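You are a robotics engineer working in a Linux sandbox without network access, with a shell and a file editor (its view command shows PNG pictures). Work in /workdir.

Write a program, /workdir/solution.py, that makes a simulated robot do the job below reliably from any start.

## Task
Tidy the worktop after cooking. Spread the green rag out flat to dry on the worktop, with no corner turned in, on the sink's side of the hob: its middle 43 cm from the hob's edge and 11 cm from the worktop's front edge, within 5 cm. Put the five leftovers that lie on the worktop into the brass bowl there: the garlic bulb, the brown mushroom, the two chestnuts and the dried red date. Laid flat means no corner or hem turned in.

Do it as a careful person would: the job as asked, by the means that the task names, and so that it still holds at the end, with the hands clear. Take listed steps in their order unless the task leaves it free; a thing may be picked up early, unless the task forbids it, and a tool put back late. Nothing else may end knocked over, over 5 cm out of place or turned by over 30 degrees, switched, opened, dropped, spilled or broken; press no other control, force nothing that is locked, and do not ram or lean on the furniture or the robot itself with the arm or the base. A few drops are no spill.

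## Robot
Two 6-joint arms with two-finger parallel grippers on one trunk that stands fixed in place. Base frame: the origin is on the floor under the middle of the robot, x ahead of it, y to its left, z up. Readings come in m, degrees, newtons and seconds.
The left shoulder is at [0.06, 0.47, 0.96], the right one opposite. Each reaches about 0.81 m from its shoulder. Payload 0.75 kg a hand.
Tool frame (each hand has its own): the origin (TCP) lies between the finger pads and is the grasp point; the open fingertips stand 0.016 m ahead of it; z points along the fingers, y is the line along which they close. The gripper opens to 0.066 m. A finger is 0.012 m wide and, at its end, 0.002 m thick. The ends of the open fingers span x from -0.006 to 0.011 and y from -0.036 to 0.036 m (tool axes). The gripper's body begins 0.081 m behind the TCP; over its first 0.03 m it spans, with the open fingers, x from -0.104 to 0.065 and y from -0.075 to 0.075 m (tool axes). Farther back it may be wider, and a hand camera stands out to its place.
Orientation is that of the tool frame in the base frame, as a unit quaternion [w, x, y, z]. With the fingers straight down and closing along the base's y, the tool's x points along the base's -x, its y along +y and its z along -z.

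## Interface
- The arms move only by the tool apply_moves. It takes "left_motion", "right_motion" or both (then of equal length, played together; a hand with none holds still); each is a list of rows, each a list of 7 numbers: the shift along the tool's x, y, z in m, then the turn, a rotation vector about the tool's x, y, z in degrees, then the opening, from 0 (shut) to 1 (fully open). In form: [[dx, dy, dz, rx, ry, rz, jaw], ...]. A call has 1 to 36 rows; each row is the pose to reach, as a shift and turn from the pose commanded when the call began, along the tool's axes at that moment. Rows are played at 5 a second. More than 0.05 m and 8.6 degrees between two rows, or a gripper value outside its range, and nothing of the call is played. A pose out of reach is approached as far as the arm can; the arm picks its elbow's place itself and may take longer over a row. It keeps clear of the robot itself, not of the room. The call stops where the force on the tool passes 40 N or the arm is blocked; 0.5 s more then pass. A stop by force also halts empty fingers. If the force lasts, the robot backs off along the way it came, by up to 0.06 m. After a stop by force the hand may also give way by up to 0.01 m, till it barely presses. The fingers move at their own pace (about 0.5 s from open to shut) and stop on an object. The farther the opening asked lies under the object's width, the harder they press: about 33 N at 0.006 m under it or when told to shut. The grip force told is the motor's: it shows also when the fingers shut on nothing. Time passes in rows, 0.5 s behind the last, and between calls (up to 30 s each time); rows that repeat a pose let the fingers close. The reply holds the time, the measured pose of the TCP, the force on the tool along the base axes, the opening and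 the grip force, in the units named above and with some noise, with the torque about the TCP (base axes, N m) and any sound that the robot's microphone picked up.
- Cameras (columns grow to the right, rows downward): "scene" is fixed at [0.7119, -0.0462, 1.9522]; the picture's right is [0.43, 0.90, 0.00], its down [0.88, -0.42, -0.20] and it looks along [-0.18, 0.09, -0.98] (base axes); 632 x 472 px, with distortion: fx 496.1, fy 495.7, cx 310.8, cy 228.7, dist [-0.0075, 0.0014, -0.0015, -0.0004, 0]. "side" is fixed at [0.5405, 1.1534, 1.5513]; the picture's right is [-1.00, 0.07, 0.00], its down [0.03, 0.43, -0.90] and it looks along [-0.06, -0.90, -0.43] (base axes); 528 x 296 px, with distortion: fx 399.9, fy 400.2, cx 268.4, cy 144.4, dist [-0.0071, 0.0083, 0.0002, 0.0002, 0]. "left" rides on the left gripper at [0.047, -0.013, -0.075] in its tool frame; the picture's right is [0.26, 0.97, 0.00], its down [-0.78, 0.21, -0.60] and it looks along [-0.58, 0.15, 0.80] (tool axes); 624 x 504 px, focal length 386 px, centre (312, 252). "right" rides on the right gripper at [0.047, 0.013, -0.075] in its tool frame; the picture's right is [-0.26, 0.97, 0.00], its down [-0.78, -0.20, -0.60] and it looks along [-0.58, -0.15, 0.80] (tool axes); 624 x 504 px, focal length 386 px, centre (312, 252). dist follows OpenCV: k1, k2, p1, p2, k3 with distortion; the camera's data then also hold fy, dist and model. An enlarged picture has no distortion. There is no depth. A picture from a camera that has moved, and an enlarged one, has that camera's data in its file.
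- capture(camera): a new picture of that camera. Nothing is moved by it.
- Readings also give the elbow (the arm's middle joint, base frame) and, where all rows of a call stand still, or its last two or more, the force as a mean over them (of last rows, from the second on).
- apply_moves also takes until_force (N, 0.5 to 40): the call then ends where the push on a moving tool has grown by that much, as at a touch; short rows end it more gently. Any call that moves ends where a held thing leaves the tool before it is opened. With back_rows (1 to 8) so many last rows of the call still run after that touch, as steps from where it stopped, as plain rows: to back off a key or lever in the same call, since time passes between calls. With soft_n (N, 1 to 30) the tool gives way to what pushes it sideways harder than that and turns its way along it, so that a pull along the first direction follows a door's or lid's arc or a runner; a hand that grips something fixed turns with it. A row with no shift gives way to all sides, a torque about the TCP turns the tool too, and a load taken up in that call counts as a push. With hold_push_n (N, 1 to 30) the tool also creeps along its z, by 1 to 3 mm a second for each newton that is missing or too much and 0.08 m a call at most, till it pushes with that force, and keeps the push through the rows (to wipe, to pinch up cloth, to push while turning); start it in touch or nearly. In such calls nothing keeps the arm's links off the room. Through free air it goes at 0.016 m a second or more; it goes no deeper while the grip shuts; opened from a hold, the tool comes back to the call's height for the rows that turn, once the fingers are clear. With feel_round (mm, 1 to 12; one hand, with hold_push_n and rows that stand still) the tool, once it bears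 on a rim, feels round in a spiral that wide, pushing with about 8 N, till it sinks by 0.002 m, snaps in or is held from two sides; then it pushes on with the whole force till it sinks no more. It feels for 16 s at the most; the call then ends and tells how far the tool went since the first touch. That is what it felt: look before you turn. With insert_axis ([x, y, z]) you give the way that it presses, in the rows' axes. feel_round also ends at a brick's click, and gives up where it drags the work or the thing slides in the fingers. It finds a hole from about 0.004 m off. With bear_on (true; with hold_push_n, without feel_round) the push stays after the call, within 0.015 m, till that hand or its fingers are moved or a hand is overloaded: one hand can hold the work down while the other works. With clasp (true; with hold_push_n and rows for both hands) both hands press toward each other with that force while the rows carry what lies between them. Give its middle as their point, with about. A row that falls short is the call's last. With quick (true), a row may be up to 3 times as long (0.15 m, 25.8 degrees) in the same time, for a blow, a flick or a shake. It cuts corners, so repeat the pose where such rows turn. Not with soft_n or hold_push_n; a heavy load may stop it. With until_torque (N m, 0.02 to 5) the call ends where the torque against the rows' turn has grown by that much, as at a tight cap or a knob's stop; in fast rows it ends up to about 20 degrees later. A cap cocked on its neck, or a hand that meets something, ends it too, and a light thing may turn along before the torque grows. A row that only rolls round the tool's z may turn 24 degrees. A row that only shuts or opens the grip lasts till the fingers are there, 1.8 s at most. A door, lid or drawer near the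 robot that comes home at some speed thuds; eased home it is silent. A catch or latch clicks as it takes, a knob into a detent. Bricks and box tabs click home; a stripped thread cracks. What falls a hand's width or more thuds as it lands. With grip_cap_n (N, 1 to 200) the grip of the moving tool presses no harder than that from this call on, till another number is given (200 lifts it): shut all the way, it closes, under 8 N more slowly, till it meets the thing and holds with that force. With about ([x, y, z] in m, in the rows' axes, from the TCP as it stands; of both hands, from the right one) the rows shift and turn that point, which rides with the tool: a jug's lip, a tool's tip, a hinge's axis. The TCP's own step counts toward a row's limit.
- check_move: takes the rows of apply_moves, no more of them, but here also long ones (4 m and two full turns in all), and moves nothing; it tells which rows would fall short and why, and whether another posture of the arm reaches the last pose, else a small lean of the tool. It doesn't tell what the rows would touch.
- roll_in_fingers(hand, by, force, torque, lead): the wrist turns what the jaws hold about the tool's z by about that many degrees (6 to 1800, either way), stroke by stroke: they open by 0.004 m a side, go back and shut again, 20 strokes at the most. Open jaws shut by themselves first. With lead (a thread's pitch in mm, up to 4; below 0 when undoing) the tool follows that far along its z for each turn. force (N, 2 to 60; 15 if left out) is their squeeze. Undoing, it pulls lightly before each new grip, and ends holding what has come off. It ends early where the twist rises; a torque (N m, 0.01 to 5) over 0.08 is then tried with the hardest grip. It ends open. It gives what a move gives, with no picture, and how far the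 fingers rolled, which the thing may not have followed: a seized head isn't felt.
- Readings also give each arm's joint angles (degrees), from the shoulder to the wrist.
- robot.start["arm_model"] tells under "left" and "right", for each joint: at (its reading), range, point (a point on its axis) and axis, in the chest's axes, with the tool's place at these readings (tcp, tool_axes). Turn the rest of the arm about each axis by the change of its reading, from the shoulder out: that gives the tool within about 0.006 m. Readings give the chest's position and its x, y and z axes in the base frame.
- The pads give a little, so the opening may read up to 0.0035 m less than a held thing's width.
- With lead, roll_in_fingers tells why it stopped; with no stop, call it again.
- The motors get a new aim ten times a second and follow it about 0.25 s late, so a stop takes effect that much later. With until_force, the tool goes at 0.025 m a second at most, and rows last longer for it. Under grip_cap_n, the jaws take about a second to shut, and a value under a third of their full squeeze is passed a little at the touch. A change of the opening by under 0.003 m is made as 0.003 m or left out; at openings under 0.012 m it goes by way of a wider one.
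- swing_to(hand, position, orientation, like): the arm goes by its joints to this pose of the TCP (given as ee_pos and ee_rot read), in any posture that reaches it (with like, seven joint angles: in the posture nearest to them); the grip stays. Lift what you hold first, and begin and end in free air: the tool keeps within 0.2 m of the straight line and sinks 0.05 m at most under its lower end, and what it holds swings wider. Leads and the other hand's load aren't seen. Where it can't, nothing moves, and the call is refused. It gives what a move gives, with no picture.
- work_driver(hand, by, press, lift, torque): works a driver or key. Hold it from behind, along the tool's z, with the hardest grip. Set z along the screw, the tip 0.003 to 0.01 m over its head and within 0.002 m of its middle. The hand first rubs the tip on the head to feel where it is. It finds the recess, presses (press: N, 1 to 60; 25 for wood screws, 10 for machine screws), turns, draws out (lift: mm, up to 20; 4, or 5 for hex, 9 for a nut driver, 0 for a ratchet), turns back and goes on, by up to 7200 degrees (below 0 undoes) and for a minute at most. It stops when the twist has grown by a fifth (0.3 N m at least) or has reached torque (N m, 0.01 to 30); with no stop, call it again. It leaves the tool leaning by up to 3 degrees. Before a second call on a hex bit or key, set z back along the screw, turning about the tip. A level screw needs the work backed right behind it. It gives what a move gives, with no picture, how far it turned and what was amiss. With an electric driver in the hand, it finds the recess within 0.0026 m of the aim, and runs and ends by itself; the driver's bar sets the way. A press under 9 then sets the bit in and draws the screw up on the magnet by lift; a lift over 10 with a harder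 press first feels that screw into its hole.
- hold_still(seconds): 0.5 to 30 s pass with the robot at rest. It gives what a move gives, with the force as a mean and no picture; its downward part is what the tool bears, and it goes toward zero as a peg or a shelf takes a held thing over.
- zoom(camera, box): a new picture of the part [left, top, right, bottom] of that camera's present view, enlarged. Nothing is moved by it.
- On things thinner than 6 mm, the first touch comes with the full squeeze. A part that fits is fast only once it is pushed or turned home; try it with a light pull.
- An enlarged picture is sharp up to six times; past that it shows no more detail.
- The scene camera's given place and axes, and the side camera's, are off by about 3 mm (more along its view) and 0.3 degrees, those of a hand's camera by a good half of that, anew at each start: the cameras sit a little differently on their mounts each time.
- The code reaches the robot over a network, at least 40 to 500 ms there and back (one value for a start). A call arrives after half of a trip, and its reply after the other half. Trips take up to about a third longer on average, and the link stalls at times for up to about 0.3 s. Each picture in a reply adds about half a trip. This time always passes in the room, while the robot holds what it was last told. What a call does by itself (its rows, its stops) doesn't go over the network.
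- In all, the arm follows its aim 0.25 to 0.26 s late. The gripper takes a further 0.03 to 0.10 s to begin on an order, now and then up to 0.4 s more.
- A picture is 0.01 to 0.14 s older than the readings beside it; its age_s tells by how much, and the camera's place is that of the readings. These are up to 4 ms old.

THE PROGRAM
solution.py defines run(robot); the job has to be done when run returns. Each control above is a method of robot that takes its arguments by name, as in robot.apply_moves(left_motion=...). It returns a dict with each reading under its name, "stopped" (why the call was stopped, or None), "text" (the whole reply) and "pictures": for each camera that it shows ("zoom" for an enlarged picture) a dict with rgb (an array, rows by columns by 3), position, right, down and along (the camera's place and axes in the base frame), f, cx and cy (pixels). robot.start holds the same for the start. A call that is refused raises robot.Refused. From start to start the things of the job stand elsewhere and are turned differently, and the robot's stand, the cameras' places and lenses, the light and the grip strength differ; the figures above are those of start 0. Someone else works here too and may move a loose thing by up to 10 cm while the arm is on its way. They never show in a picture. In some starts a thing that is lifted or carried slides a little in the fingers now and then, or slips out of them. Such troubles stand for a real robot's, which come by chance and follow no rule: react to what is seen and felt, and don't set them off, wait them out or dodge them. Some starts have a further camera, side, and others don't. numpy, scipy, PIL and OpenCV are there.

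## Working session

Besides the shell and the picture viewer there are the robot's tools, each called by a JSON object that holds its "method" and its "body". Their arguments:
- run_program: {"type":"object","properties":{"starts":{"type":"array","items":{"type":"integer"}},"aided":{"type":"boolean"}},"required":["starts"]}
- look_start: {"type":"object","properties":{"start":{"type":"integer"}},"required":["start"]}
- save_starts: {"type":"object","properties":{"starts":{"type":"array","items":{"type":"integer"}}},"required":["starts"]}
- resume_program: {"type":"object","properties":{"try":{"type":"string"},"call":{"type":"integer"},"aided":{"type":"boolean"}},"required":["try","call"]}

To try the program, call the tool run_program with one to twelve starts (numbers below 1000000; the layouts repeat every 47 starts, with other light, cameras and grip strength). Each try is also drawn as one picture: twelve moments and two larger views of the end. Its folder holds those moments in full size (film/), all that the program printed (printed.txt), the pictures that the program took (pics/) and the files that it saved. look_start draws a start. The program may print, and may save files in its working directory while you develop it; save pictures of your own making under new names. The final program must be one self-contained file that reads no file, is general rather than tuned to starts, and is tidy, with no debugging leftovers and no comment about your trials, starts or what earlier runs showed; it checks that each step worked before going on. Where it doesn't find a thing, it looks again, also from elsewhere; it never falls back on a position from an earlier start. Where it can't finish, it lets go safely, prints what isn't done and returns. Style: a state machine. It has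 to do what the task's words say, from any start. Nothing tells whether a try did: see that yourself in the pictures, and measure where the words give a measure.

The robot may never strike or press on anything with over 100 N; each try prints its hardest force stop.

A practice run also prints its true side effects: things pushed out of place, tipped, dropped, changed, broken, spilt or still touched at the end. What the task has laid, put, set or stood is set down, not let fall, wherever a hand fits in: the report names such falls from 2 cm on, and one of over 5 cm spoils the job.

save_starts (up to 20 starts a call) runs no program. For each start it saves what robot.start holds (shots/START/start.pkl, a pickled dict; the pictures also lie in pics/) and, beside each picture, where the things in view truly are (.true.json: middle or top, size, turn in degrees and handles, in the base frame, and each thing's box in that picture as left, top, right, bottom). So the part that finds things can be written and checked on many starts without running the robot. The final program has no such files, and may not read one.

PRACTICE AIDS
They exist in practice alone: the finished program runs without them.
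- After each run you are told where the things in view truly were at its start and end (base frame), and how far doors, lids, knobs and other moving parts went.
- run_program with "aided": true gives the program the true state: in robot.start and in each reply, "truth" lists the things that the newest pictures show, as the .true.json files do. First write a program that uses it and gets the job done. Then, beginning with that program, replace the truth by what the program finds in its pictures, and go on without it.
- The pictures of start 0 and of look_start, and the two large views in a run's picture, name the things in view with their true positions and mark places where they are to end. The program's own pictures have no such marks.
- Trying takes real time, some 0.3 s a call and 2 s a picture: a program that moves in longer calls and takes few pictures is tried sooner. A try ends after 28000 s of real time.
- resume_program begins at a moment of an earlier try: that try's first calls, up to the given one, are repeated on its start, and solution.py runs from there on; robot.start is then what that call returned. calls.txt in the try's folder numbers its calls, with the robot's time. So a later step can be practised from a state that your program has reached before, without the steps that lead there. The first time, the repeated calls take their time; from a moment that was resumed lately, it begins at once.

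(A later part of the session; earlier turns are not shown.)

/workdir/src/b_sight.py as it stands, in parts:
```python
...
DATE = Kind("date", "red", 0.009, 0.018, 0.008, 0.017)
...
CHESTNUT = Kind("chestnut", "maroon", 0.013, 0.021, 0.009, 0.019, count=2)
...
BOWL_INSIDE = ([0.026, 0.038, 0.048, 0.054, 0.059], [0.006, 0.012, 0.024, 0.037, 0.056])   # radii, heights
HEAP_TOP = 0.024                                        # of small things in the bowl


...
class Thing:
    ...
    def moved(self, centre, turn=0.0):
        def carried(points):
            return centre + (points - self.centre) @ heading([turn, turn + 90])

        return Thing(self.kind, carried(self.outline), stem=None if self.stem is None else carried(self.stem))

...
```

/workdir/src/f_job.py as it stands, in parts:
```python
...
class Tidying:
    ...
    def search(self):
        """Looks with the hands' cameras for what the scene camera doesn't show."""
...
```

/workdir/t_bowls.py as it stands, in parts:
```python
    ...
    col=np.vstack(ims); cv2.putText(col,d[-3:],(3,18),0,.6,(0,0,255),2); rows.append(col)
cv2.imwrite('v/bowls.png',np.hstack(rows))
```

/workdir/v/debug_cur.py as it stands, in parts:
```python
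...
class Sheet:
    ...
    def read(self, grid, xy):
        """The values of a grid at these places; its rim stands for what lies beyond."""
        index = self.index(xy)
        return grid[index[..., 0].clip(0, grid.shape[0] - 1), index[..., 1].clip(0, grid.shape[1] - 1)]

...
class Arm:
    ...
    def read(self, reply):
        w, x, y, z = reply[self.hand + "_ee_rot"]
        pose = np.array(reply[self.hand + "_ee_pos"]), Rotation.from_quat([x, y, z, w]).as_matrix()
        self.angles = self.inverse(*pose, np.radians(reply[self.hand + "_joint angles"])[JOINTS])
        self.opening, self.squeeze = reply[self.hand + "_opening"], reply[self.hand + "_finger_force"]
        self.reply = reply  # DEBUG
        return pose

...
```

View /workdir/runs/061_start702/film.png

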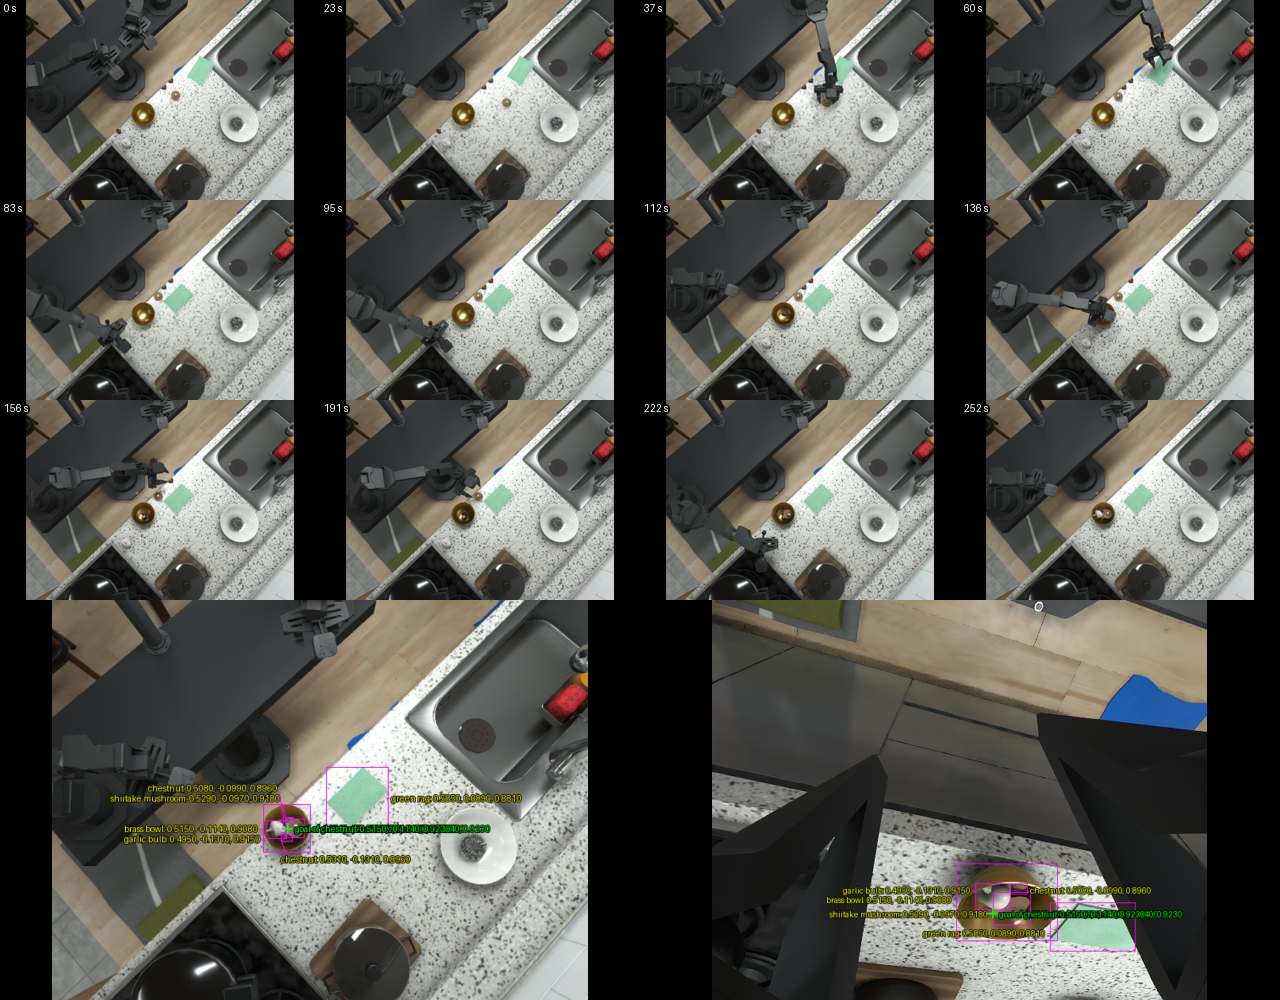

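```bash
cd /workdir && cat > t_bowlpics.py <<'EOF'
# the bowl in the last surveys' zoom pictures of final-build runs
import cv2,numpy as np,glob,sys
rows=[]
n=int(sys.argv[1])
for d in sys.argv[2:]:
    fs=sorted(glob.glob(f'runs/{d}/pics/*_zoom.png'))
    ims=[]
    for k3 in range(len(fs)//3-n,len(fs)//3):
        best=None
        for f in fs[3*k3:3*k3+3]:
            im=cv2.imread(f); h=cv2.cvtColor(im,cv2.COLOR_BGR2HSV)
            m=((h[...,0]>14)&(h[...,0]<30)&(h[...,1]>160)).astype(np.float32)
            k=cv2.getStructuringElement(cv2.MORPH_ELLIPSE,(161,161)).astype(np.float32)
            sc=cv2.filter2D(m,-1,k,borderType=cv2.BORDER_CONSTANT); y,x=np.unravel_index(sc.argmax(),sc.shape)
            if best is None or sc.max()>best[0]: best=(sc.max(),im,x,y)
        _,im,x,y=best
        ims.append(cv2.resize(cv2.getRectSubPix(im,(280,280),(float(x),float(y))),(250,250),interpolation=cv2.INTER_AREA))
    row=np.hstack(ims); cv2.putText(row,d[-3:],(3,18),0,.6,(0,0,255),2); rows.append(row)
cv2.imwrite('v/bowls.png',np.vstack(rows))
EOF
python3 t_bowlpics.py 5 061_start702 061_start710 061_start734 061_start742
```

```text
(no output)
```

View /workdir/v/bowls.png

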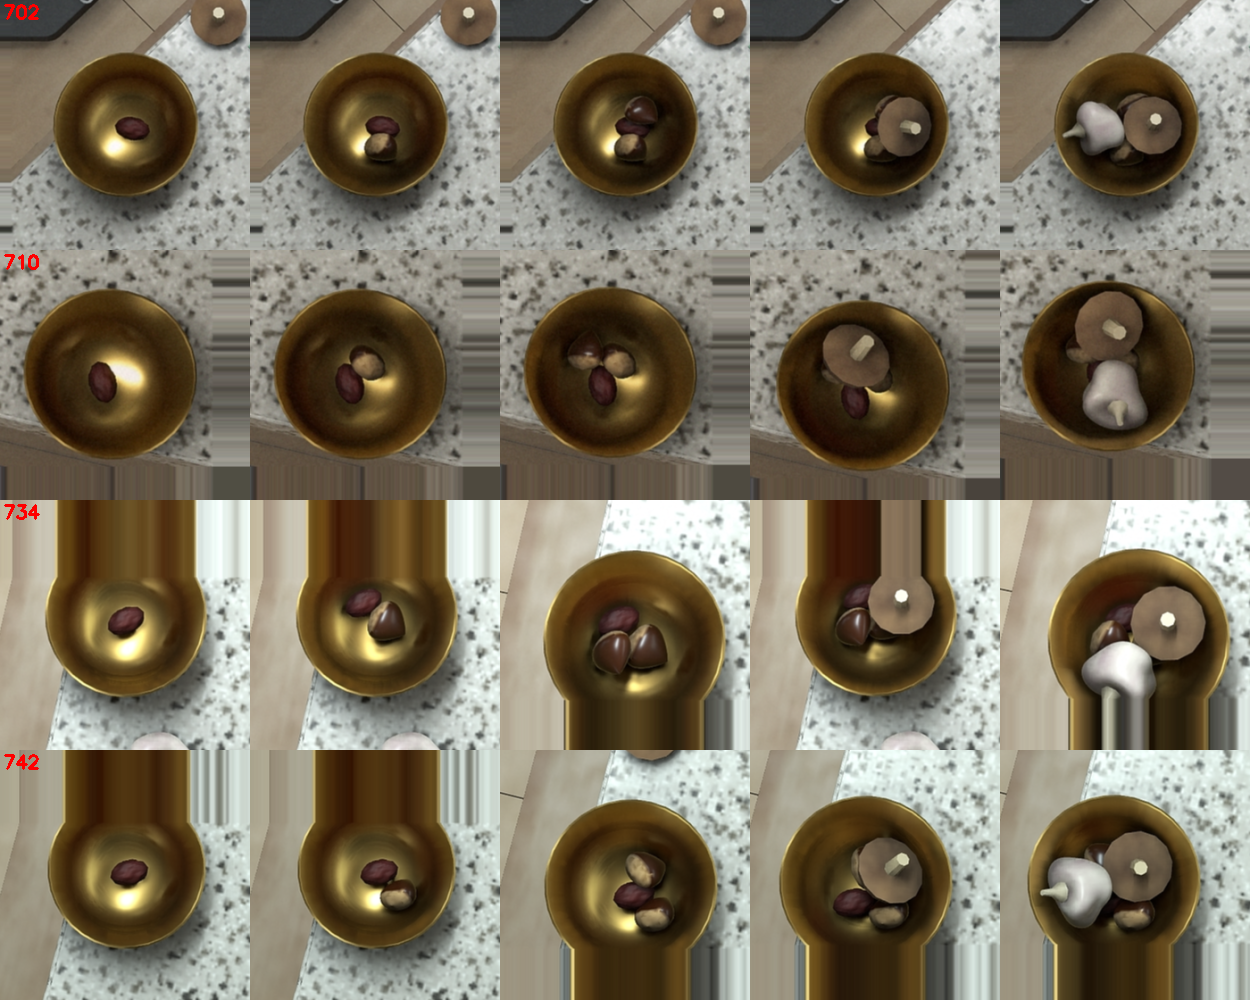

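```bash
cd /workdir && sed -n 760,1160p solution.py
```

```text
    def move(self, *poses, pace=0.03, jaw=None, touching=False):
        """Goes through true poses, pace metres a row, with the fingers told to open by jaw."""
        self.jaw = self.jaw if jaw is None else jaw
        course = self.course(poses, pace)
        commands, self.ways = self.commands(course)
        commands.append(commands[-1])
        for first in range(0, len(commands), 36):
            self.send(commands[first:first + 36])
        self.excess = np.clip(self.lag - self.lead(self.angles, self.ways), -0.012, 0.012) * (not touching)

    def settle(self, pose, tolerance):
        """Creeps to a pose close by, again if it stays too far off, and tells how far off it ends."""
        for attempt in (1, 2, 3):
            self.move(pose, pace=0.005, touching=True)
            off = self.pose[0] - pose[0]
            # A little too low does no harm, while going back up tends to overshoot.
            miss = length(off * [1, 1, 1 if off[2] > 0 else 0.4])
            if miss < attempt * tolerance:
                break
        return miss

    def rest(self):
        """Goes out of the cameras' way; after that long move the joints' lead tells the command."""
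        side = np.sign(self.shoulder[1])
        self.move((np.array([0.25, 0.25 * side, 1.08]), tool_axes(-30 * side, 0)), pace=0.04)
        self.reach = EASY_STRETCH
        lead = self.lead(self.angles, self.ways)
        # A stop, or a pose out of reach, leaves the robot with another command than the one sent.
        if self.command_guessed or np.abs(self.lag - lead).max() > np.radians(1.5):
            self.command = self.forward(self.angles + lead)[:2]
            self.command_guessed, self.excess = False, np.zeros(6)

    def grip(self, jaw, **options):
        self.jaw = jaw
        self.send([self.command] * 3, **options)

    def send(self, commands, **options):
        place, axes = self.command
        rows = [[*(axes.T @ (to - place)), *np.degrees(rotation_vector(axes.T @ to_axes)), self.jaw / FULL_OPENING]
                for to, to_axes in commands]
        reply = self.robot.apply_moves(**{self.hand + "_motion": np.array(rows).tolist()}, **options)
        self.read(reply)
        if reply["stopped"]:
            self.command, self.command_guessed, self.excess = self.hanging_from(), True, np.zeros(6)
            self.stalls += "force" in reply["stopped"]
            raise Halted(reply["stopped"])
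        self.command = commands[-1]

# ---------------------------------------------------------------- choosing poses

FINGER = ([-0.016, 0.000, 0.025, 0.048],        # at these distances behind the TCP:
          [-0.002, -0.009, -0.020, -0.029],     # a finger's least x,
          [0.008, 0.013, 0.021, 0.028],         # its greatest x
          [0.002, 0.010, 0.022, 0.028])         # and its thickness
TIP = np.array([0.008, 0.0, 0.016])             # the fingertips' lower edge when the tool leans
# Where on the pads a thing's waist may lie, and what it costs to hold it that near their ends.
HOLDS = np.array([[0.002, 0.0, 0.001], [0.003, 0.0, 0.0045], [0.004, 0.0, 0.008], [0.002, 0.0, 0.011]])
HOLD_COSTS = np.array([0.0, 0.3, 0.8, 2.5])
HAND_BODY = np.vstack([np.transpose(combinations(*spans)) for spans in (
    ([-0.028, 0.0, 0.03], np.linspace(-0.075, 0.075, 15), [-0.065]),        # rail
    ([0.045, 0.068], np.linspace(-0.027, 0.027, 6), [-0.066, -0.095]),      # camera
    ([-0.104, -0.07], [-0.03, 0.0, 0.03], [-0.081]),                        # bracket
    ([0.045], [-0.03, -0.01, 0.01, 0.03], [-0.11, -0.13]))])                # wrist
MARGINS = {0.003: np.inf, 0.006: 1.2, 0.010: 0.4}   # what it costs to come closer than this to a thing
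MOST_COST, STEM_COST = 18, 10                       # of a grasp that is still tried; of one by the mushroom's stem
TILTS = np.r_[0:48:4, 48:65:2]
DELAYS = {DATE: 0, CHESTNUT: 1, MUSHROOM: 25, GARLIC: 70}   # big things had better go into the bowl last
HIGH = {DATE: 0.028, CHESTNUT: 0.028, MUSHROOM: 0.036, GARLIC: 0.040}   # let go higher up, a thing may tumble


def hand_points(opening):
    """Points on the outside of a gripper, in its tool frame."""
    points = []
    for back in np.linspace(-0.016, 0.056, 11):
        low, high, thickness = (np.interp(back, FINGER[0], values) for values in FINGER[1:])
        points += [(x, side * (opening / 2 + out * thickness), -back) for side in (-1, 1)
                   for x, out in ((low, 0), (low, 1), ((low + high) / 2, 1), (high, 1), (high, 0.5), (high, 0))]
    return np.vstack([points, HAND_BODY])


def cheapest(costs, count=1):
    """The indices of the lowest finite costs."""
    order = np.argsort(costs)[:count]
    return order[np.isfinite(costs[order])]


class Relief:
    """How high things stand over each place of the worktop."""

    def __init__(self, scene, without=()):
        sheet = self.sheet = scene.sheet
        # Unknown things may stand on whatever isn't bare worktop, such as the hob.
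        heights = np.where(depths(~scene.bare & scene.on_top) * sheet.cell > 0.06, 0.2, 0.0)
        heights = np.maximum(heights, HOB_HEIGHT * (scene.on_top & (scene.worktop.measured(sheet.xy)[..., 1] < 0.002)))
        radii = sheet.distances(scene.bowl.centre)
        heights[radii < BOWL.outer] = np.interp(radii[radii < BOWL.outer], *BOWL_INSIDE)
        heap = tuple(sheet.index(scene.heap).T)
        heights[heap] = np.maximum(heights[heap], HEAP_TOP)
        for thing in scene.things + scene.gathered:
            if thing is not scene.bowl and thing not in without:
                kind, depth = thing.kind, depths(sheet.filled(thing.outline))
                dome = np.sqrt(1 - (1 - depth / max(depth.max(), 1)) ** 2)
                surface = thing.base + kind.waist + dome * (kind.height - kind.waist)
                heights = np.maximum(heights, surface * (depth > 0))
                if kind in (MUSHROOM, GARLIC):
                    stalk = sheet.distances(thing.centre) < 0.01
                    heights[stalk] = np.maximum(heights[stalk], thing.base + (STEM_TOP if kind is MUSHROOM else 0.048))
        self.grids = {0: np.float32(heights)}

    def grid(self, margin):
        if margin not in self.grids:
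            heights = self.grids[0]
            things = np.float32((heights + margin) * (heights > RAG.height + 0.001))
            self.grids[margin] = np.maximum(heights, cv2.dilate(things, disc(round(margin / self.sheet.cell))))
        return self.grids[margin]

    def lifts(self, places, axes, points, margins):
        """For each margin, how far each pose must be raised for these points of the tool to be clear."""
        world = places[:, None] + points @ np.swapaxes(axes, 1, 2)
        floors = self.sheet.read(np.dstack([self.grid(margin) for margin in margins]), world[..., :2])
        return (TOP + floors - world[..., 2:]).max(axis=1).T

    def crowding(self, places, axes, points):
        """The cost of how close these poses bring the points to anything."""
        short = self.lifts(places, axes, points, MARGINS) > 0.0001
        return sum(np.where(too_close, cost, 0) for too_close, cost in zip(short, MARGINS.values()))

    def route(self, poses, points, height):
        """The way through these poses, raised where it must be to keep the points high and clear."""
        legs, way = [], [0.0]
        for start, goal in zip(poses, poses[1:]):
            span = max(length((goal[0] - start[0])[:2]), 0.1 * length(rotation_vector(goal[1] @ start[1].T)))
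            parts = np.linspace(0, 1, int(span / 0.006) + 2)
            legs.append(between(start, goal, parts))
            way += list(way[-1] + span * parts)
        (places, axes), way = map(np.concatenate, zip(*legs)), np.array(way[1:])
        lowest = (points @ np.swapaxes(axes, 1, 2))[..., 2].min(axis=1)
        clear = places[:, 2] + self.lifts(places, axes, points, [0.012])[0]
        least = np.max([places[:, 2], clear, TOP + height - lowest], axis=0)
        least = np.max(least - 1.5 * np.abs(way - way[:, None]), axis=1)
        places[:, 2] = np.minimum(np.maximum.accumulate(least), np.maximum.accumulate(least[::-1])[::-1])
        return list(zip(places, axes))


@dataclass
class Grasp:
    arm: Arm
    thing: Thing
    pose: tuple
    yaw: float
    tilt: float
    width: float
    opening: float
    cost: float
    sink: float             # how far under the pose to aim

    def in_tool(self, points):
        return (points - self.pose[0]) @ self.pose[1]

    def load(self):
        """The corners of a box round the held thing, where it is now."""
        kind, (place, axes) = self.thing.kind, self.arm.pose
        middle = place + axes @ self.in_tool(above(self.thing.centre, self.thing.base + kind.height / 2))
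        return middle + np.transpose(combinations(*[[-kind.outer, kind.outer]] * 3))

    @property
    def force(self):
        """The grip to ask for; on something thin the fingers overshoot it."""
        return 9 if self.width > 0.015 else 5

    @property
    def loosened(self):
        return min(self.width + 0.011, FULL_OPENING)


@dataclass
class Transfer:
    """A grasp and the pose in which to let go, in the bowl or on the worktop."""
    grasp: Grasp
    release: tuple
    into_bowl: bool
    cost: float


@dataclass
class Slide:
    """The poses between which two fingertips, pressed on the rag, move it."""
    arm: Arm
    start: tuple
    end: tuple
    laid: Thing


class Planner:
    """Searches the poses that an arm reaches for those that keep best clear of everything."""

    PRESS_OPENING = 0.05

    def __init__(self, scene, arms, failures):
        self.scene, self.arms, self.failures = scene, arms, failures
        self.bowl_arm = min(arms, key=lambda arm: arm.distance(scene.bowl.centre))

    @staticmethod
    def strain(arm, places, axes, tilts, reach=EASY_STRETCH):
        """The cost of a stretched arm, a straight wrist and a leaning or twisted tool."""
        stretch, bend = arm.posture(places, axes)
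        twist = (bearing(axes[..., 1]) - 90 - arm.bearing(places) + 180) % 360 - 180
        wariness = 1 + 3 * min(arm.stalls, 2)
        cost = (wariness * (np.maximum(stretch - 0.555, 0) / 0.019) ** 2 + np.maximum(22 - bend, 0) / 3
                + (twist / 120) ** 2 + (tilts / 38) ** 2 + np.maximum(tilts - 48, 0) / 10)
        return np.where((stretch < reach) & (bend > 14), cost, np.inf)

    def grasps(self, arm, thing, relief):
        """The best grasp of a thing for each tilt of the tool; a stem, which is easily crushed, is second choice."""
        body = traced(thing.outline, 60), thing.base + thing.kind.waist, thing.base
        found = self.grasps_round(arm, thing, relief, *body)
        if thing.stem is not None and all(grasp.cost > STEM_COST + 2 for grasp in found):
            stem = circle(thing.stem, STEM_RADIUS), STEM_TOP - 0.007, MUSHROOM.height + 0.002
            found += [replace(grasp, cost=grasp.cost + STEM_COST)
                      for grasp in self.grasps_round(arm, thing, relief, *stem)]
        return list({grasp.tilt: grasp for grasp in sorted(found, key=lambda grasp: -grasp.cost)}.values())

    def grasps_round(self, arm, thing, relief, outline, waist, floor):
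        """The grasps of an outline at the height of waist, with the fingertips above floor."""
        centre = centroid(outline)
        floor = max(floor, relief.sheet.read(relief.grid(0), circle(centre, 0.004)).max()) + 0.0005
        yaws, tilts, holds = combinations(arm.bearing(centre) + np.arange(-102, 103, 6), TILTS, range(len(HOLDS)))
        forward, sideways = heading(yaws), heading(yaws + 90)
        ahead, aside = forward @ (outline - centre).T, sideways @ (outline - centre).T
        widths = np.ptp(aside, axis=1)
        # The pads meet the outline at its outermost points, which should face each other.
        first, second = (np.average(ahead, axis=1, weights=np.exp(side * aside / 0.0008)) for side in (1, -1))
        xy = (centre + forward * np.clip((first + second) / 2, -0.004, 0.004)[:, None]
              + sideways * (aside.max(axis=1) - widths / 2)[:, None])
        axes = tool_axes(yaws, tilts)
        places = above(xy, waist) - np.einsum("nij,nj->ni", axes, HOLDS[holds])
        rise = np.maximum(TOP + floor - (places + axes @ TIP)[:, 2], 0)
        places[:, 2] += rise
        base_cost = (self.strain(arm, places, axes, tilts, FULL_STRETCH) + HOLD_COSTS[holds] + (rise / 0.0012) ** 2
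                     + ((first - second) / (0.3 * widths)) ** 2 + (widths - widths.min()) / 0.012)
        for failed in self.failures:
            if thing.lies_like(failed.thing):
                base_cost += 1.5 + 3 * (failed.arm is arm) * (heading(failed.yaw) @ forward.T > 0.95)
        worktop = self.scene.worktop
        from_front = worktop.measured((places + axes @ [0.003, 0.0, TIP[2]])[:, :2])[:, 0]
        found, last_resort = [], 20 * (arm.posture(places, axes)[0] > EASY_STRETCH)
        for room in (0.012, 0.009, 0.006):
            openings = np.minimum(np.round((widths + 2 * room) / 0.003) * 0.003, FULL_OPENING)
            # Rounded things squeeze out of fingers that stay high, so these may as well touch the bare worktop;
            # but a finger that hangs over the front edge would catch on it.
            overhang = np.clip((np.abs(sideways @ worktop.inward) * openings / 2 - from_front) / 0.005, 0, 1)
            sinks = (0.002 - 0.003 * overhang) * (floor < 0.001)
            costs = base_cost + (0.0055 / np.maximum((openings - widths) / 2, 1e-4)) ** 3 + 2 * overhang
            for opening in np.unique(openings):
                chosen = (openings == opening) & (costs < MOST_COST)
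                costs[chosen] += relief.crowding(places[chosen], axes[chosen], hand_points(opening))
            found += [Grasp(arm, thing, (places[i], axes[i]), yaws[i], tilts[i], widths[i], openings[i],
                            costs[i] + last_resort[i], sinks[i]) for i in np.flatnonzero(costs < MOST_COST)]
        return found

    def releases(self, grasp, spots, height, tilts, relief):
        """The best pose to let go at each spot, reached from this height, and its cost, which grows with the fall."""
        spot, turns, tilts = combinations(np.arange(len(spots)), np.arange(-75, 76, 15), tilts)
        axes = tool_axes(grasp.arm.bearing(spots[spot]) + turns, tilts)
        thing = grasp.thing
        places = above(spots[spot], height) - axes @ grasp.in_tool(above(thing.centre, thing.base + thing.kind.waist))
        costs = self.strain(grasp.arm, places, axes, tilts) + ((tilts - grasp.tilt) / 40) ** 2
        ok = np.isfinite(costs)
        resting, load_clear = relief.lifts(places[ok], axes[ok], grasp.in_tool(thing.underside()), [0, 0.003])
        hand = hand_points(grasp.loosened)
        lift = np.maximum(np.maximum(load_clear, resting + 0.001), relief.lifts(places[ok], axes[ok], hand, [0.004])[0])
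        places[ok, 2] += lift
        fall = np.where(lift - resting < 0.035, lift - resting, np.inf)
        rest = height + resting - thing.kind.waist
        costs[ok] += (fall / 0.012) ** 2 + rest / 0.012 + relief.crowding(places[ok], axes[ok], hand) / 2
        too_high = rest + fall - HIGH[thing.kind]
        costs[ok] += np.clip(too_high, 0, 0.016) / 0.002 + 40 * (too_high > 0.016)
        best = np.argmin(costs.reshape(len(spots), -1), axis=1) + np.arange(len(spots)) * (len(spot) // len(spots))
        return costs[best], list(zip(places[best], axes[best]))

    def into_bowl(self, arm, thing, relief):
        grasps = self.grasps(arm, thing, relief)
        if not grasps:
            return None
        grasp = min(grasps, key=lambda grasp: grasp.cost)
        centre, widest = self.scene.bowl.centre, min(BOWL.outer - 0.006 - thing.kind.outer, 0.032)
        spots = np.vstack([circle(centre, share * widest, count)
                           for share, count in ((0, 1), (0.4, 6), (0.75, 10), (1, 14))])
        costs, poses = self.releases(grasp, spots, 0.06, np.arange(0, 65, 8), relief)
        if thing.kind is MUSHROOM:      # it has to leave room for the garlic
            costs += (widest - length(spots - centre)) / 0.006
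        for best in cheapest(costs):
            return Transfer(grasp, poses[best], True, grasp.cost + costs[best])

    def onto_worktop(self, arm, thing, relief, taken):
        """Sets a thing down off the taken cells, where the arm nearest to the bowl gets at it best."""
        scene, sheet = self.scene, self.scene.sheet
        spots = scene.worktop.area(np.arange(thing.kind.inner + 0.003, 0.25, 0.008), np.arange(0.05, 0.7, 0.008))
        room = depths((scene.bare | ~scene.on_top) & (relief.grid(0) == 0) & ~taken) * sheet.cell
        spots = spots[(sheet.read(room, spots) > thing.kind.outer + 0.001) & (arm.distance(spots) < 0.735)
                      & (length(spots - thing.centre) > 0.02)]
        far = self.bowl_arm.distance(spots)
        guesses = ((np.maximum(far - 0.58, 0) / 0.07) ** 2 + 40 * (far > 0.755)
                   + length(spots - scene.bowl.centre) / 0.2 + (0.037 / scene.worktop.measured(spots)[:, 0]) ** 3)
        order = np.argsort(guesses)
        likely = np.r_[order[:100], order[100:900:8]]
        spots, guesses = spots[likely], guesses[likely]
        options = {}
        for grasp in self.grasps(arm, thing, relief) if len(spots) else []:
            costs, poses = self.releases(grasp, spots, 0.025, [grasp.tilt], relief)
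            for spot in np.flatnonzero(costs < 8):
                option = Transfer(grasp, poses[spot], False, grasp.cost + costs[spot] + guesses[spot])
                options[spot] = min(option, options.get(spot, option), key=lambda option: option.cost)
        best = None
        for count, spot in enumerate(sorted(options, key=lambda spot: options[spot].cost)[:48]):
            option = options[spot]
            if count >= 16 and best.cost < option.cost + 12:
                break
            turn = bearing(option.release[1][:, 1]) - 90 - option.grasp.yaw
            onward = self.into_bowl(self.bowl_arm, thing.moved(spots[spot], turn), relief)
            option.cost += (onward.cost if onward else 80) - guesses[spot] / 2
            best = min(option, best or option, key=lambda option: option.cost)
        return best

    def next_transfer(self):
        """The next step toward getting a thing into the bowl: straight there, or to a better place first."""
        def score(option):
            return option.cost + DELAYS[option.grasp.thing.kind]

        best = None
        for thing in sorted(self.scene.loose, key=lambda thing: DELAYS[thing.kind]):
            if best and score(best) < DELAYS[thing.kind] + 2:
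                break
            relief = Relief(self.scene, without=[thing])
            options = [self.into_bowl(arm, thing, relief) for arm in self.arms]
            if all(option is None or option.cost > 7 for option in options):
                options += [self.onto_worktop(arm, thing, relief, np.zeros_like(self.scene.bare)) for arm in self.arms]
            best = min(filter(None, [best, *options]), key=score, default=None)
        return best

    def set_aside(self, thing, taken):
        relief = Relief(self.scene, without=[thing])
        options = [self.onto_worktop(arm, thing, relief, taken) for arm in self.arms]
        return min(filter(None, options), key=lambda option: option.cost, default=None)

    def swept(self, laid):
        """The cells that the rag passes on its way to lie like this."""
        return grown(self.scene.sheet.filled(hull(np.vstack([self.scene.rag.outline, laid.outline]))), 6)

    def in_the_way(self, laid):
        swept = self.swept(laid)
        return [thing for thing in self.scene.loose if self.scene.sheet.read(swept, traced(thing.outline, 24)).any()]

    def next_slide(self):
        """How to slide the rag to its place, or as near to it as the bowl and the arms' reach allow."""
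        scene, rag = self.scene, self.scene.rag
        skew = (bearing(scene.worktop.along) - bearing(sides(rag.outline)[1]) + 90) % 180 - 90
        shifts = np.transpose(combinations([-0.01, 0, 0.012, 0.024], [-0.012, 0, 0.012, 0.024]))
        for shift in sorted(shifts, key=length):
            turn = np.clip(skew, -20, 20)
            laid = rag.moved(scene.worktop.place(*(shift + [RAG_FROM_FRONT, RAG_FROM_HOB])), turn)
            if scene.sheet.distances(scene.bowl.centre)[self.swept(laid)].min() < 0.05:
                continue
            relief = Relief(scene, without=[rag, *self.in_the_way(laid)])
            options = [option for arm in self.arms for option in self.presses(arm, laid, turn, relief)]
            if options:
                return min(options, key=lambda option: option[0])[1]

    def presses(self, arm, laid, turn, relief):
        """The cost of an arm's best way to slide the rag, and that way; pressing ahead of the middle is best."""
        rag = self.scene.rag
        way = bearing(laid.centre - rag.centre)
        ahead, aside, yaws, tilts = combinations(np.arange(0, 0.051, 0.01), np.arange(-0.02, 0.021, 0.01),
                                                 arm.bearing(laid.centre) - turn + np.arange(-30, 31, 10), TILTS[2:])
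        offsets = np.outer(ahead, heading(way)) + np.outer(aside, heading(way + 90))
        inset = depths(self.scene.sheet.filled(rag.outline)) * self.scene.sheet.cell
        costs = ((0.035 - ahead) / 0.025) ** 2 + (aside / 0.02) ** 2
        for side in (-1, 1):
            fingers = rag.centre + offsets + side * self.PRESS_OPENING / 2 * heading(yaws + 90)
            costs[self.scene.sheet.read(inset, fingers) < 0.014] = np.inf
        poses = []
        for part in np.linspace(0, 1, 9):
            axes = tool_axes(yaws + part * turn, tilts)
            xy = rag.centre + part * (laid.centre - rag.centre) + offsets @ heading([part * turn, part * turn + 90])
            poses.append((above(xy, RAG.height) - axes @ TIP, axes))
        costs += np.max([self.strain(arm, *pose, tilts) for pose in poses], axis=0)
        ok = np.isfinite(costs)
        hand = hand_points(self.PRESS_OPENING)
        costs[ok] += np.max([relief.crowding(places[ok] - 0.002 * UP, axes[ok], hand)
                             for places, axes in poses], axis=0)
        return [(costs[i], Slide(arm, *[(places[i], axes[i]) for places, axes in (poses[0], poses[-1])], laid))
                for i in cheapest(costs)]


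# ---------------------------------------------------------------- the job, state by state

def backed_off(pose, distance):
    """The pose drawn back along the way between straight up and the line of the fingers."""
    way = UP - pose[1][:, 2]
    return pose[0] + distance * way / length(way), pose[1]
```

```bash
cd /workdir && for r in runs/059_start648 runs/059_start649 runs/059_start650 runs/059_start651 runs/059_start652 runs/059_start653 runs/059_start654 runs/059_start655; do echo $r; grep -h "^PLAN" $r/debug.txt | grep bowl | sed -e 's/PLAN //' -e 's/ at \[[^]]*\]//' | cut -c1-150; done; cat t_plan.py | head -60; cat src/z_debug.py
```

```text
runs/059_start648
date right bowl yaw 1 tilt 0 width 0.021 open 0.045 cost 1.1 2.9 release [ 0.521 -0.106  0.908] tilt 16.0
chestnut right bowl yaw 46 tilt 44 width 0.03 open 0.042 cost 3.5 6.4 release [ 0.521 -0.104  0.925] tilt 24.0
chestnut right bowl yaw 43 tilt 54 width 0.03 open 0.048 cost 5.4 9.4 release [ 0.532 -0.105  0.925] tilt 32.0
mushroom right bowl yaw 12 tilt 44 width 0.052 open 0.066 cost 2.9 7.8 release [ 0.537 -0.094  0.928] tilt 24.0
garlic right bowl yaw -15 tilt 4 width 0.046 open 0.066 cost 0.7 4.8 release [ 0.506 -0.123  0.937] tilt 8.0
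runs/059_start649
date right bowl yaw 18 tilt 0 width 0.023 open 0.048 cost 2.0 3.6 release [ 0.525 -0.165  0.907] tilt 8.0
chestnut right bowl yaw 49 tilt 36 width 0.03 open 0.042 cost 2.9 5.6 release [ 0.526 -0.162  0.925] tilt 16.0
chestnut right bowl yaw 46 tilt 48 width 0.03 open 0.048 cost 3.0 6.6 release [ 0.514 -0.166  0.925] tilt 16.0
mushroom right bowl yaw 51 tilt 12 width 0.052 open 0.066 cost 1.5 6.0 release [ 0.541 -0.153  0.931] tilt 16.0
garlic right bowl yaw 61 tilt 12 width 0.046 open 0.066 cost 0.5 4.2 release [ 0.501 -0.176  0.934] tilt 0.0
runs/059_start650
date right bowl yaw 1 tilt 0 width 0.02 open 0.045 cost 1.1 2.9 release [ 0.514 -0.115  0.908] tilt 16.0
chestnut right bowl yaw 52 tilt 40 width 0.029 open 0.042 cost 3.3 6.2 release [ 0.516 -0.111  0.924] tilt 16.0
chestnut right bowl yaw 49 tilt 54 width 0.029 open 0.048 cost 4.9 8.3 release [ 0.515 -0.112  0.924] tilt 24.0
mushroom right bowl yaw 6 tilt 48 width 0.051 open 0.066 cost 2.5 7.6 release [ 0.531 -0.102  0.928] tilt 24.0
garlic right bowl yaw 55 tilt 24 width 0.05 open 0.066 cost 1.0 4.8 release [ 0.502 -0.125  0.933] tilt 8.0
runs/059_start651
date right bowl yaw 0 tilt 0 width 0.021 open 0.045 cost 1.2 3.9 release [ 0.517 -0.067  0.913] tilt 24.0
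chestnut left bowl yaw -46 tilt 16 width 0.029 open 0.042 cost 2.5 11.9 release [ 0.521 -0.078  0.932] tilt 48.0
chestnut left bowl yaw -21 tilt 8 width 0.032 open 0.051 cost 2.1 14.1 release [ 0.512 -0.064  0.933] tilt 40.0
mushroom right bowl yaw 14 tilt 50 width 0.052 open 0.063 cost 5.6 10.6 release [ 0.533 -0.055  0.929] tilt 32.0
garlic right bowl yaw 38 tilt 12 width 0.05 open 0.066 cost 0.5 5.4 release [ 0.501 -0.081  0.939] tilt 16.0
runs/059_start652
date right bowl yaw 1 tilt 0 width 0.021 open 0.045 cost 1.1 2.6 release [ 0.523 -0.163  0.907] tilt 8.0
chestnut right bowl yaw 43 tilt 32 width 0.03 open 0.042 cost 2.9 5.5 release [ 0.536 -0.162  0.925] tilt 16.0
chestnut right bowl yaw 46 tilt 44 width 0.03 open 0.042 cost 3.1 6.3 release [ 0.53  -0.176  0.925] tilt 24.0
mushroom right bowl yaw 24 tilt 16 width 0.052 open 0.066 cost 1.5 6.0 release [ 0.539 -0.151  0.931] tilt 16.0
garlic right bowl yaw -56 tilt 0 width 0.047 open 0.066 cost 0.6 3.9 release [ 0.507 -0.176  0.931] tilt 0.0
runs/059_start653
date right bowl yaw -2 tilt 0 width 0.02 open 0.045 cost 1.1 4.1 release [ 0.568 -0.118  0.915] tilt 24.0
chestnut right bowl yaw 43 tilt 48 width 0.031 open 0.048 cost 4.5 7.7 release [ 0.581 -0.115  0.925] tilt 32.0
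chestnut right bowl yaw 42 tilt 52 width 0.032 open 0.051 cost 6.9 10.4 release [ 0.581 -0.119  0.926] tilt 32.0
mushroom right bowl yaw 14 tilt 50 width 0.054 open 0.066 cost 4.7 9.7 release [ 0.585 -0.105  0.93 ] tilt 32.0
garlic right bowl yaw 65 tilt 16 width 0.048 open 0.066 cost 1.1 5.2 release [ 0.556 -0.125  0.935] tilt 24.0
runs/059_start654
date right bowl yaw 1 tilt 0 width 0.021 open 0.045 cost 1.1 2.9 release [ 0.519 -0.112  0.908] tilt 16.0
chestnut right bowl yaw 46 tilt 44 width 0.03 open 0.048 cost 3.1 6.1 release [ 0.519 -0.109  0.925] tilt 24.0
chestnut right bowl yaw 49 tilt 54 width 0.03 open 0.048 cost 5.4 8.8 release [ 0.52  -0.109  0.925] tilt 24.0
mushroom right bowl yaw 31 tilt 44 width 0.012 open 0.036 cost 16.0 18.9 release [ 0.502 -0.132  0.946] tilt 24.0
garlic right bowl yaw 92 tilt 8 width 0.05 open 0.066 cost 0.8 4.4 release [ 0.54  -0.115  0.934] tilt 24.0
runs/059_start655
date right bowl yaw 0 tilt 0 width 0.021 open 0.045 cost 1.2 3.0 release [ 0.519 -0.114  0.908] tilt 16.0
chestnut right bowl yaw 46 tilt 40 width 0.028 open 0.045 cost 2.7 5.5 release [ 0.539 -0.097  0.925] tilt 24.0
chestnut right bowl yaw 49 tilt 54 width 0.029 open 0.048 cost 5.0 8.9 release [ 0.519 -0.112  0.924] tilt 32.0
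mushroom right bowl yaw 11 tilt 44 width 0.052 open 0.066 cost 2.7 7.6 release [ 0.536 -0.101  0.928] tilt 24.0
garlic right bowl yaw 74 tilt 0 width 0.05 open 0.066 cost 0.5 4.5 release [ 0.506 -0.126  0.937] tilt 8.0
from lib import *
import lib,json,sys,time,types
from t_see import see
lib.DEBUG=lambda *a:None
def show(T):
    g=T.grasp;R=T.release
    return f"{g.thing.kind.name[:1]}:{g.arm.hand[0]}{'S'*int(g.width<.015)}{'B' if T.into_bowl else 'w'} t{g.tilt} s{g.arm.posture(*g.pose)[0]*1000-500:.0f} c{T.cost:.0f}"
for s in sys.argv[1:]:
    d=pickle.load(open(f'shots/{s}/start.pkl','rb'));sc=see([d['pictures']['scene']]);sc.gathered=[];sc.heap=sc.heap[:0]
    arms=[Arm(types.SimpleNamespace(start=d),h) for h in HANDS];t0=time.time();o=[]
    def do(T):
        o.append(show(T));g=T.grasp;th=g.thing;c=T.release[0]+T.release[1]@g.in_tool(above(th.centre,th.kind.waist))
        n=th.moved(c[:2],bearing(T.release[1][:,1])-90-g.yaw);sc.loose.remove(th)
        if T.into_bowl: n.base=max(.006,c[2]-TOP-th.kind.waist-.008);sc.gathered.append(n);o[-1]+=f' h{(c[2]-TOP-th.kind.waist)*1000:.0f}'
        else: sc.loose.append(n);o[-1]+=f' @{(sc.worktop.measured(c[:2])*1000).round().astype(int)}'
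    for k in range(4):
        P=Planner(sc,arms,[]);S=P.next_slide()
        if S is None: o.append('NOSLIDE');break
        B=P.in_the_way(S.laid)
        if not B:
            tip=S.end[0]+S.end[1]@TIP
            o.append(f'rag t{np.degrees(np.arccos(-S.end[1][2,2])):.0f} press{((tip[:2]-S.laid.centre)*1000).round().astype(int)} sh{((sc.worktop.measured(S.laid.centre)-[.11,.43])*1000).round().astype(int)}');sc.rag=S.laid;break
        T=P.set_aside(B[0],P.swept(S.laid))
        if T is None: o.append('NOASIDE');break
        do(T)
    for k in range(10):
        if not sc.loose: break
        T=Planner(sc,arms,[]).next_transfer()
        if T is None: o.append('STUCK '+str([t.kind.name for t in sc.loose]));break
        do(T)
    print(s,(sc.worktop.corner-[.473,-.342]).round(2),f'{time.time()-t0:.0f}s',' | '.join(o),flush=True)


import pickle, os, traceback, time
np.set_printoptions(suppress=True, linewidth=220)
_LOG = []
def DEBUG(*a):
    if _LOG: print(*a, file=_LOG[0], flush=True)
    elif os.environ.get("DBG"): print(*a)
def draw(sc, pics, tag):
    im = np.clip(mosaic(sc.sheet, pics) * 200, 0, 255).astype(np.uint8)[:, :, ::-1].copy()
    def poly(o, c, h):
        o = o + (o - sc.eye[:2]) * h / (sc.eye[2] - TOP - h)
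        cv2.polylines(im, [sc.sheet.index(o)[:, ::-1].astype(np.int32)], True, c, 1)
    for t in [sc.bowl, sc.rag] + sc.loose + sc.gathered:
        if t is not None:
            poly(t.outline, {'date': (255, 255, 0), 'chestnut': (0, 255, 255), 'mushroom': (255, 0, 0), 'garlic': (0, 0, 255)}.get(t.kind.name, (0, 255, 0)), t.base + t.kind.waist)
            if t.stem is not None: poly(circle(t.stem, .006), (0, 0, 255), STEM_TOP + t.base)
    poly(circle(sc.worktop.place(.11, .43), .004), (255, 0, 255), 0)
    im = im[::-1, ::-1][70:].copy(); cv2.putText(im, str(tag), (5, 25), 0, 0.9, (0, 0, 255), 2); return im
_N = [0]
def SHOW(sc, pics):
    if _LOG:
        cv2.imwrite(f"survey{_N[0]:02d}.jpg", draw(sc, pics, _N[0])); _N[0] += 1
        DEBUG("SURVEY", _N[0] - 1, "rag", sc.rag and (sc.worktop.measured(sc.rag.centre).round(3), length(np.array(sides(sc.rag.outline))).round(3)), "bowl", sc.bowl and sc.bowl.centre.round(3), [(t.kind.name, *t.centre.round(3).tolist()) for t in sc.loose], "in:", [t.kind.name for t in sc.gathered])
class Rec:
    def __init__(s, robot):
        s.t0 = time.time(); s._r = robot; s.start = robot.start; s.Refused = robot.Refused; s.log = [("start", {}, robot.start)]
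    def __getattr__(s, n):
        f = getattr(s._r, n)
        def g(**k):
            if len(s.log) > 700 or time.time() - s.t0 > 1500: raise SystemError("watchdog")
            r = f(**k); q = dict(r)
            q["pictures"] = {c: dict(p, rgb=cv2.imencode(".webp", p["rgb"], [cv2.IMWRITE_WEBP_QUALITY, 101])[1] if False else None) for c, p in r.get("pictures", {}).items()}
            s.log.append((n, k, q)); DEBUG(f"  [{len(s.log) - 1} {n}]") if n != "apply_moves" and n != "zoom" else None
            if n == "capture" and k["camera"] == "scene" and "truth" in r:
                DEBUG("TRUTH", [(t["name"].split()[-1], *t["centre"], t.get("tilt", t.get("lies_open"))) for t in r["truth"] if "centre" in t])
            return r
        return g
if "run" in globals():
    _run = run
    def run(robot):
        _LOG.append(open("debug.txt", "w")); rec = Rec(robot)
        try:
            import signal
            def boom(*a): raise SystemError("alarm")
            signal.signal(signal.SIGALRM, boom); signal.alarm(1600)
        except Exception as e: DEBUG("no alarm", e)
        try: _run(rec)
        except Exception: DEBUG(traceback.format_exc()); raise
        finally: pickle.dump(rec.log, open("log.pkl", "wb"))
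```

```bash
cd /workdir && rm -rf src_bak3 && cp -r src src_bak3 && python3 - <<'EOF'
import re
p='src/e_plan.py'; s=open(p).read()
old="""        heights[heap] = np.maximum(heights[heap], HEAP_TOP)
"""
new="""        nestling = any(thing.kind in (DATE, CHESTNUT) for thing in without)
        heights[heap] = np.maximum(heights[heap], HEAP_TOP - HEAP_GIVE * nestling)
"""
assert s.count(old)==1
s=s.replace(old,new)
old='''    """How high things stand over each place of the worktop."""
'''
new='''    """How high things stand over each place of the worktop, without those that are to be moved."""
'''
assert s.count(old)==1
s=s.replace(old,new)
open(p,'w').write(s)
p='src/b_sight.py'; s=open(p).read()
old="HEAP_TOP = 0.024                                        # of small things in the bowl\n"
new=old+"HEAP_GIVE = 0.008                                       # how far one more of them can nestle into their heap\n"
assert s.count(old)==1
open(p,'w').write(s.replace(old,new))
EOF
./mk.sh && echo built
```

```text
built
```

{"method": "run_program", "body": {"starts": [722]}}

```text
start 722: the program ran to its end; ended at 230 s after 137 calls; force stops 0; side effects: chestnut was let fall 3 cm into its place; picture: runs/062_start722/film.png
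truly, at the start (base frame, m): green rag middle [0.56, 0.349, 0.881], its own corners [[0.495, 0.409, 0.881], [0.528, 0.266, 0.881], [0.625, 0.29, 0.881], [0.591, 0.431, 0.881]], 100% lying open; worktop top [0.64, -0.05, 0.88], turned -90.0 degrees; dried jujube middle [0.485, -0.225, 0.888], turned -90.0 degrees; brass bowl middle [0.515, -0.064, 0.908], turned -90.0 degrees; garlic bulb middle [0.564, -0.233, 0.898], turned -87.0 degrees; shiitake mushroom middle [0.559, 0.049, 0.897], turned -51.0 degrees; chestnut middle [0.485, 0.125, 0.89], turned -90.0 degrees; chestnut middle [0.485, 0.18, 0.89], turned -90.0 degrees
truly, at the end (base frame, m): green rag middle [0.586, 0.143, 0.881], its own corners [[0.536, 0.217, 0.881], [0.537, 0.069, 0.881], [0.636, 0.071, 0.881], [0.634, 0.217, 0.881]], 100% lying open; worktop top [0.64, -0.05, 0.88], turned -90.0 degrees; dried jujube middle [0.515, -0.059, 0.892], turned -48.0 degrees; brass bowl middle [0.515, -0.064, 0.908], turned -90.0 degrees; garlic bulb middle [0.502, -0.079, 0.917], turned -69.0 degrees; shiitake mushroom middle [0.531, -0.049, 0.916], turned -21.0 degrees; chestnut middle [0.522, -0.089, 0.895], turned 157.0 degrees; chestnut middle [0.498, -0.049, 0.899], turned -109.0 degrees
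truly, parts that move: top kitchen drawer slides from 0 (shut) to 400 (open) mm: 0 at the start, 0 to 0 on the way, 0 at the end; tap lever turns from 0 (shut) to 55 (open) degrees: 0 at the start, 0 to 0 on the way, 0 at the end
The rag is laid out and the leftovers are in the bowl.
```

```bash
cd /workdir && grep -h "^PLAN" runs/062_start722/debug.txt | sed -e 's/PLAN //' | cut -c1-170; cat > t_release.py <<'EOF'
# true height of the hand at each opening in the bowl (by the arm's own estimate: not logged) -> planned releases only
import sys,glob,re
for r in sys.argv[1:]:
    for d in sorted(glob.glob(f'runs/{r}*')):
        try: L=[l for l in open(d+'/debug.txt') if l.startswith('PLAN') and ' bowl ' in l]
        except OSError: continue
        o=[]
        for l in L:
            w=l.split(); m=re.search(r'tilt (\d+) .*release \[([^\]]*)\] tilt (\d+)',l)
            o.append(f"{w[1][:2]}{w[2][0]} t{m[1]}>{m[3]} z{1000*float(m[2].split()[2])-880:.0f}")
        print(d[-3:],' | '.join(o))
EOF
python3 t_release.py 059 057 054 062
```

```text
mushroom left worktop at [0.556 0.052 0.901] yaw -52 tilt 32 width 0.052 open 0.066 cost 2.1 17.2 release [0.496 0.07  0.902] tilt 32.0
slide left [0.561 0.321 0.902] [0.579 0.115 0.902] tilt 28.0
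date right bowl at [ 0.486 -0.219  0.896] yaw 1 tilt 0 width 0.022 open 0.045 cost 1.2 4.0 release [ 0.512 -0.06   0.915] tilt 24.0
chestnut left bowl at [0.482 0.182 0.897] yaw 2 tilt 0 width 0.033 open 0.045 cost 2.4 16.8 release [ 0.509 -0.056  0.933] tilt 40.0
chestnut left bowl at [0.48  0.127 0.898] yaw -21 tilt 16 width 0.033 open 0.051 cost 2.3 15.0 release [ 0.508 -0.057  0.933] tilt 40.0
mushroom right bowl at [0.495 0.069 0.9  ] yaw 15 tilt 50 width 0.052 open 0.066 cost 5.4 10.4 release [ 0.528 -0.048  0.93 ] tilt 32.0
garlic right bowl at [ 0.558 -0.223  0.898] yaw 50 tilt 8 width 0.048 open 0.066 cost 0.3 4.8 release [ 0.506 -0.073  0.938] tilt 24.0
648 dar t0>16 z28 | chr t44>24 z45 | chr t54>32 z45 | mur t44>24 z48 | gar t4>8 z57
649 dar t0>8 z27 | chr t36>16 z45 | chr t48>16 z45 | mur t12>16 z51 | gar t12>0 z54
650 dar t0>16 z28 | chr t40>16 z44 | chr t54>24 z44 | mur t48>24 z48 | gar t24>8 z53
651 dar t0>24 z33 | chl t16>48 z52 | chl t8>40 z53 | mur t50>32 z49 | gar t12>16 z59
652 dar t0>8 z27 | chr t32>16 z45 | chr t44>24 z45 | mur t16>16 z51 | gar t0>0 z51
653 dar t0>24 z35 | chr t48>32 z45 | chr t52>32 z46 | mur t50>32 z50 | gar t16>24 z55
654 dar t0>16 z28 | chr t44>24 z45 | chr t54>24 z45 | mur t44>24 z66 | gar t8>24 z54
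655 dar t0>16 z28 | chr t40>24 z45 | chr t54>32 z44 | mur t44>24 z48 | gar t0>8 z57
656 dar t0>16 z28 | chr t50>32 z47 | chr t54>24 z46 | mur t44>24 z47 | gar t20>8 z58
657 dar t0>16 z28 | chr t50>32 z46 | chr t54>24 z44 | mur t40>24 z47 | gar t12>8 z56
683 dar t0>32 z33 | chr t54>24 z47 | chr t52>32 z46 | mur t54>32 z48 | gar t40>16 z59
687 dar t0>16 z28 | chr t44>24 z40 | chr t54>32 z46 | mur t16>32 z56 | gar t24>16 z59
614 dar t0>16 z28 | chr t44>24 z44 | chr t54>32 z44 | mur t44>24 z46 | gar t12>8 z57
617 dar t0>16 z28 | chr t44>24 z44 | chr t54>24 z44 | mur t48>24 z48 | gar t12>16 z52
620 dar t0>8 z27 | chr t36>16 z45 | chr t48>24 z45 | mur t28>24 z47 | gar t24>8 z63
623 dar t0>0 z26 | chr t24>16 z45 | chr t36>24 z44 | mur t28>24 z48 | gar t0>0 z50
626 dar t0>8 z27 | chr t32>16 z45 | chr t44>24 z44 | mur t44>24 z47 | gar t12>24 z61
629 dar t0>24 z33 | chl t8>48 z58 | chl t8>48 z58 | mur t50>32 z50 | gar t20>16 z59
632 dar t0>24 z35 | chl t8>48 z53 | chl t0>48 z55 | chl t0>48 z55 | chl t0>48 z55 | chl t0>48 z58 | mur t50>32 z50 | gar t12>16 z59
635 dar t0>8 z27 | chr t36>16 z45 | chr t32>24 z44 | chr t48>40 z43 | mur t0>16 z51 | gar t12>32 z52
638 dar t0>8 z27 | chr t36>16 z44 | chr t48>24 z45 | mur t4>16 z51 | gar t24>8 z57
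641 dar t0>32 z34 | chr t52>24 z44 | chr t48>32 z46 | mur t8>32 z48 | gar t32>16 z59
644 dar t0>8 z27 | chr t24>16 z45 | chr t36>24 z45 | mur t20>24 z48 | gar t0>0 z52
647 dar t0>32 z34 | chr t54>32 z48 | mur t50>32 z50 | chr t50>32 z50 | gar t20>40 z65
613 dar t0>0 z27 | chr t24>16 z45 | chr t32>16 z45 | mur t16>32 z54 | gar t0>0 z56
616 dar t4>16 z30 | chr t44>8 z29 | chr t54>24 z44 | chr t40>24 z45 | mur t4>24 z49 | gar t12>8 z52
619 dar t0>16 z28 | chr t50>24 z46 | chr t54>40 z45 | mur t54>32 z48 | gar t16>24 z60
622 dar t0>16 z28 | dar t0>16 z28 | chr t40>16 z44 | chr t52>24 z44 | mur t40>24 z47 | gar t4>8 z57
625 dar t0>24 z28 | chr t44>24 z44 | chr t54>24 z44 | mur t16>24 z50 | gar t24>16 z59
628 dar t0>24 z28 | chr t52>24 z44 | chl t0>48 z52 | mul t24>56 z63 | gar t8>32 z59
631 dar t0>16 z28 | chr t44>24 z45 | chr t54>24 z44 | mur t56>24 z54 | gar t0>16 z59
634 dar t0>16 z28 | dar t0>16 z28 | chr t54>24 z47 | chr t48>24 z47 | mur t48>24 z47 | gar t40>16 z59
637 dar t0>32 z33 | chr t54>32 z48 | chr t54>40 z45 | mur t50>32 z50 | gar t16>16 z58
640 dar t0>16 z32 | chr t44>16 z43 | chr t52>24 z44 | mur t4>24 z49 | gar t24>16 z59
643 dar t0>0 z26 | chr t20>8 z43 | chr t32>16 z43 | mur t4>16 z51 | gar t16>16 z60
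646 dar t0>16 z28 | chr t48>32 z44 | chr t54>32 z44 | mur t44>24 z46 | gar t12>8 z58
722 dar t0>24 z35 | chl t0>40 z53 | chl t16>40 z53 | mur t50>32 z50 | gar t8>24 z58
```

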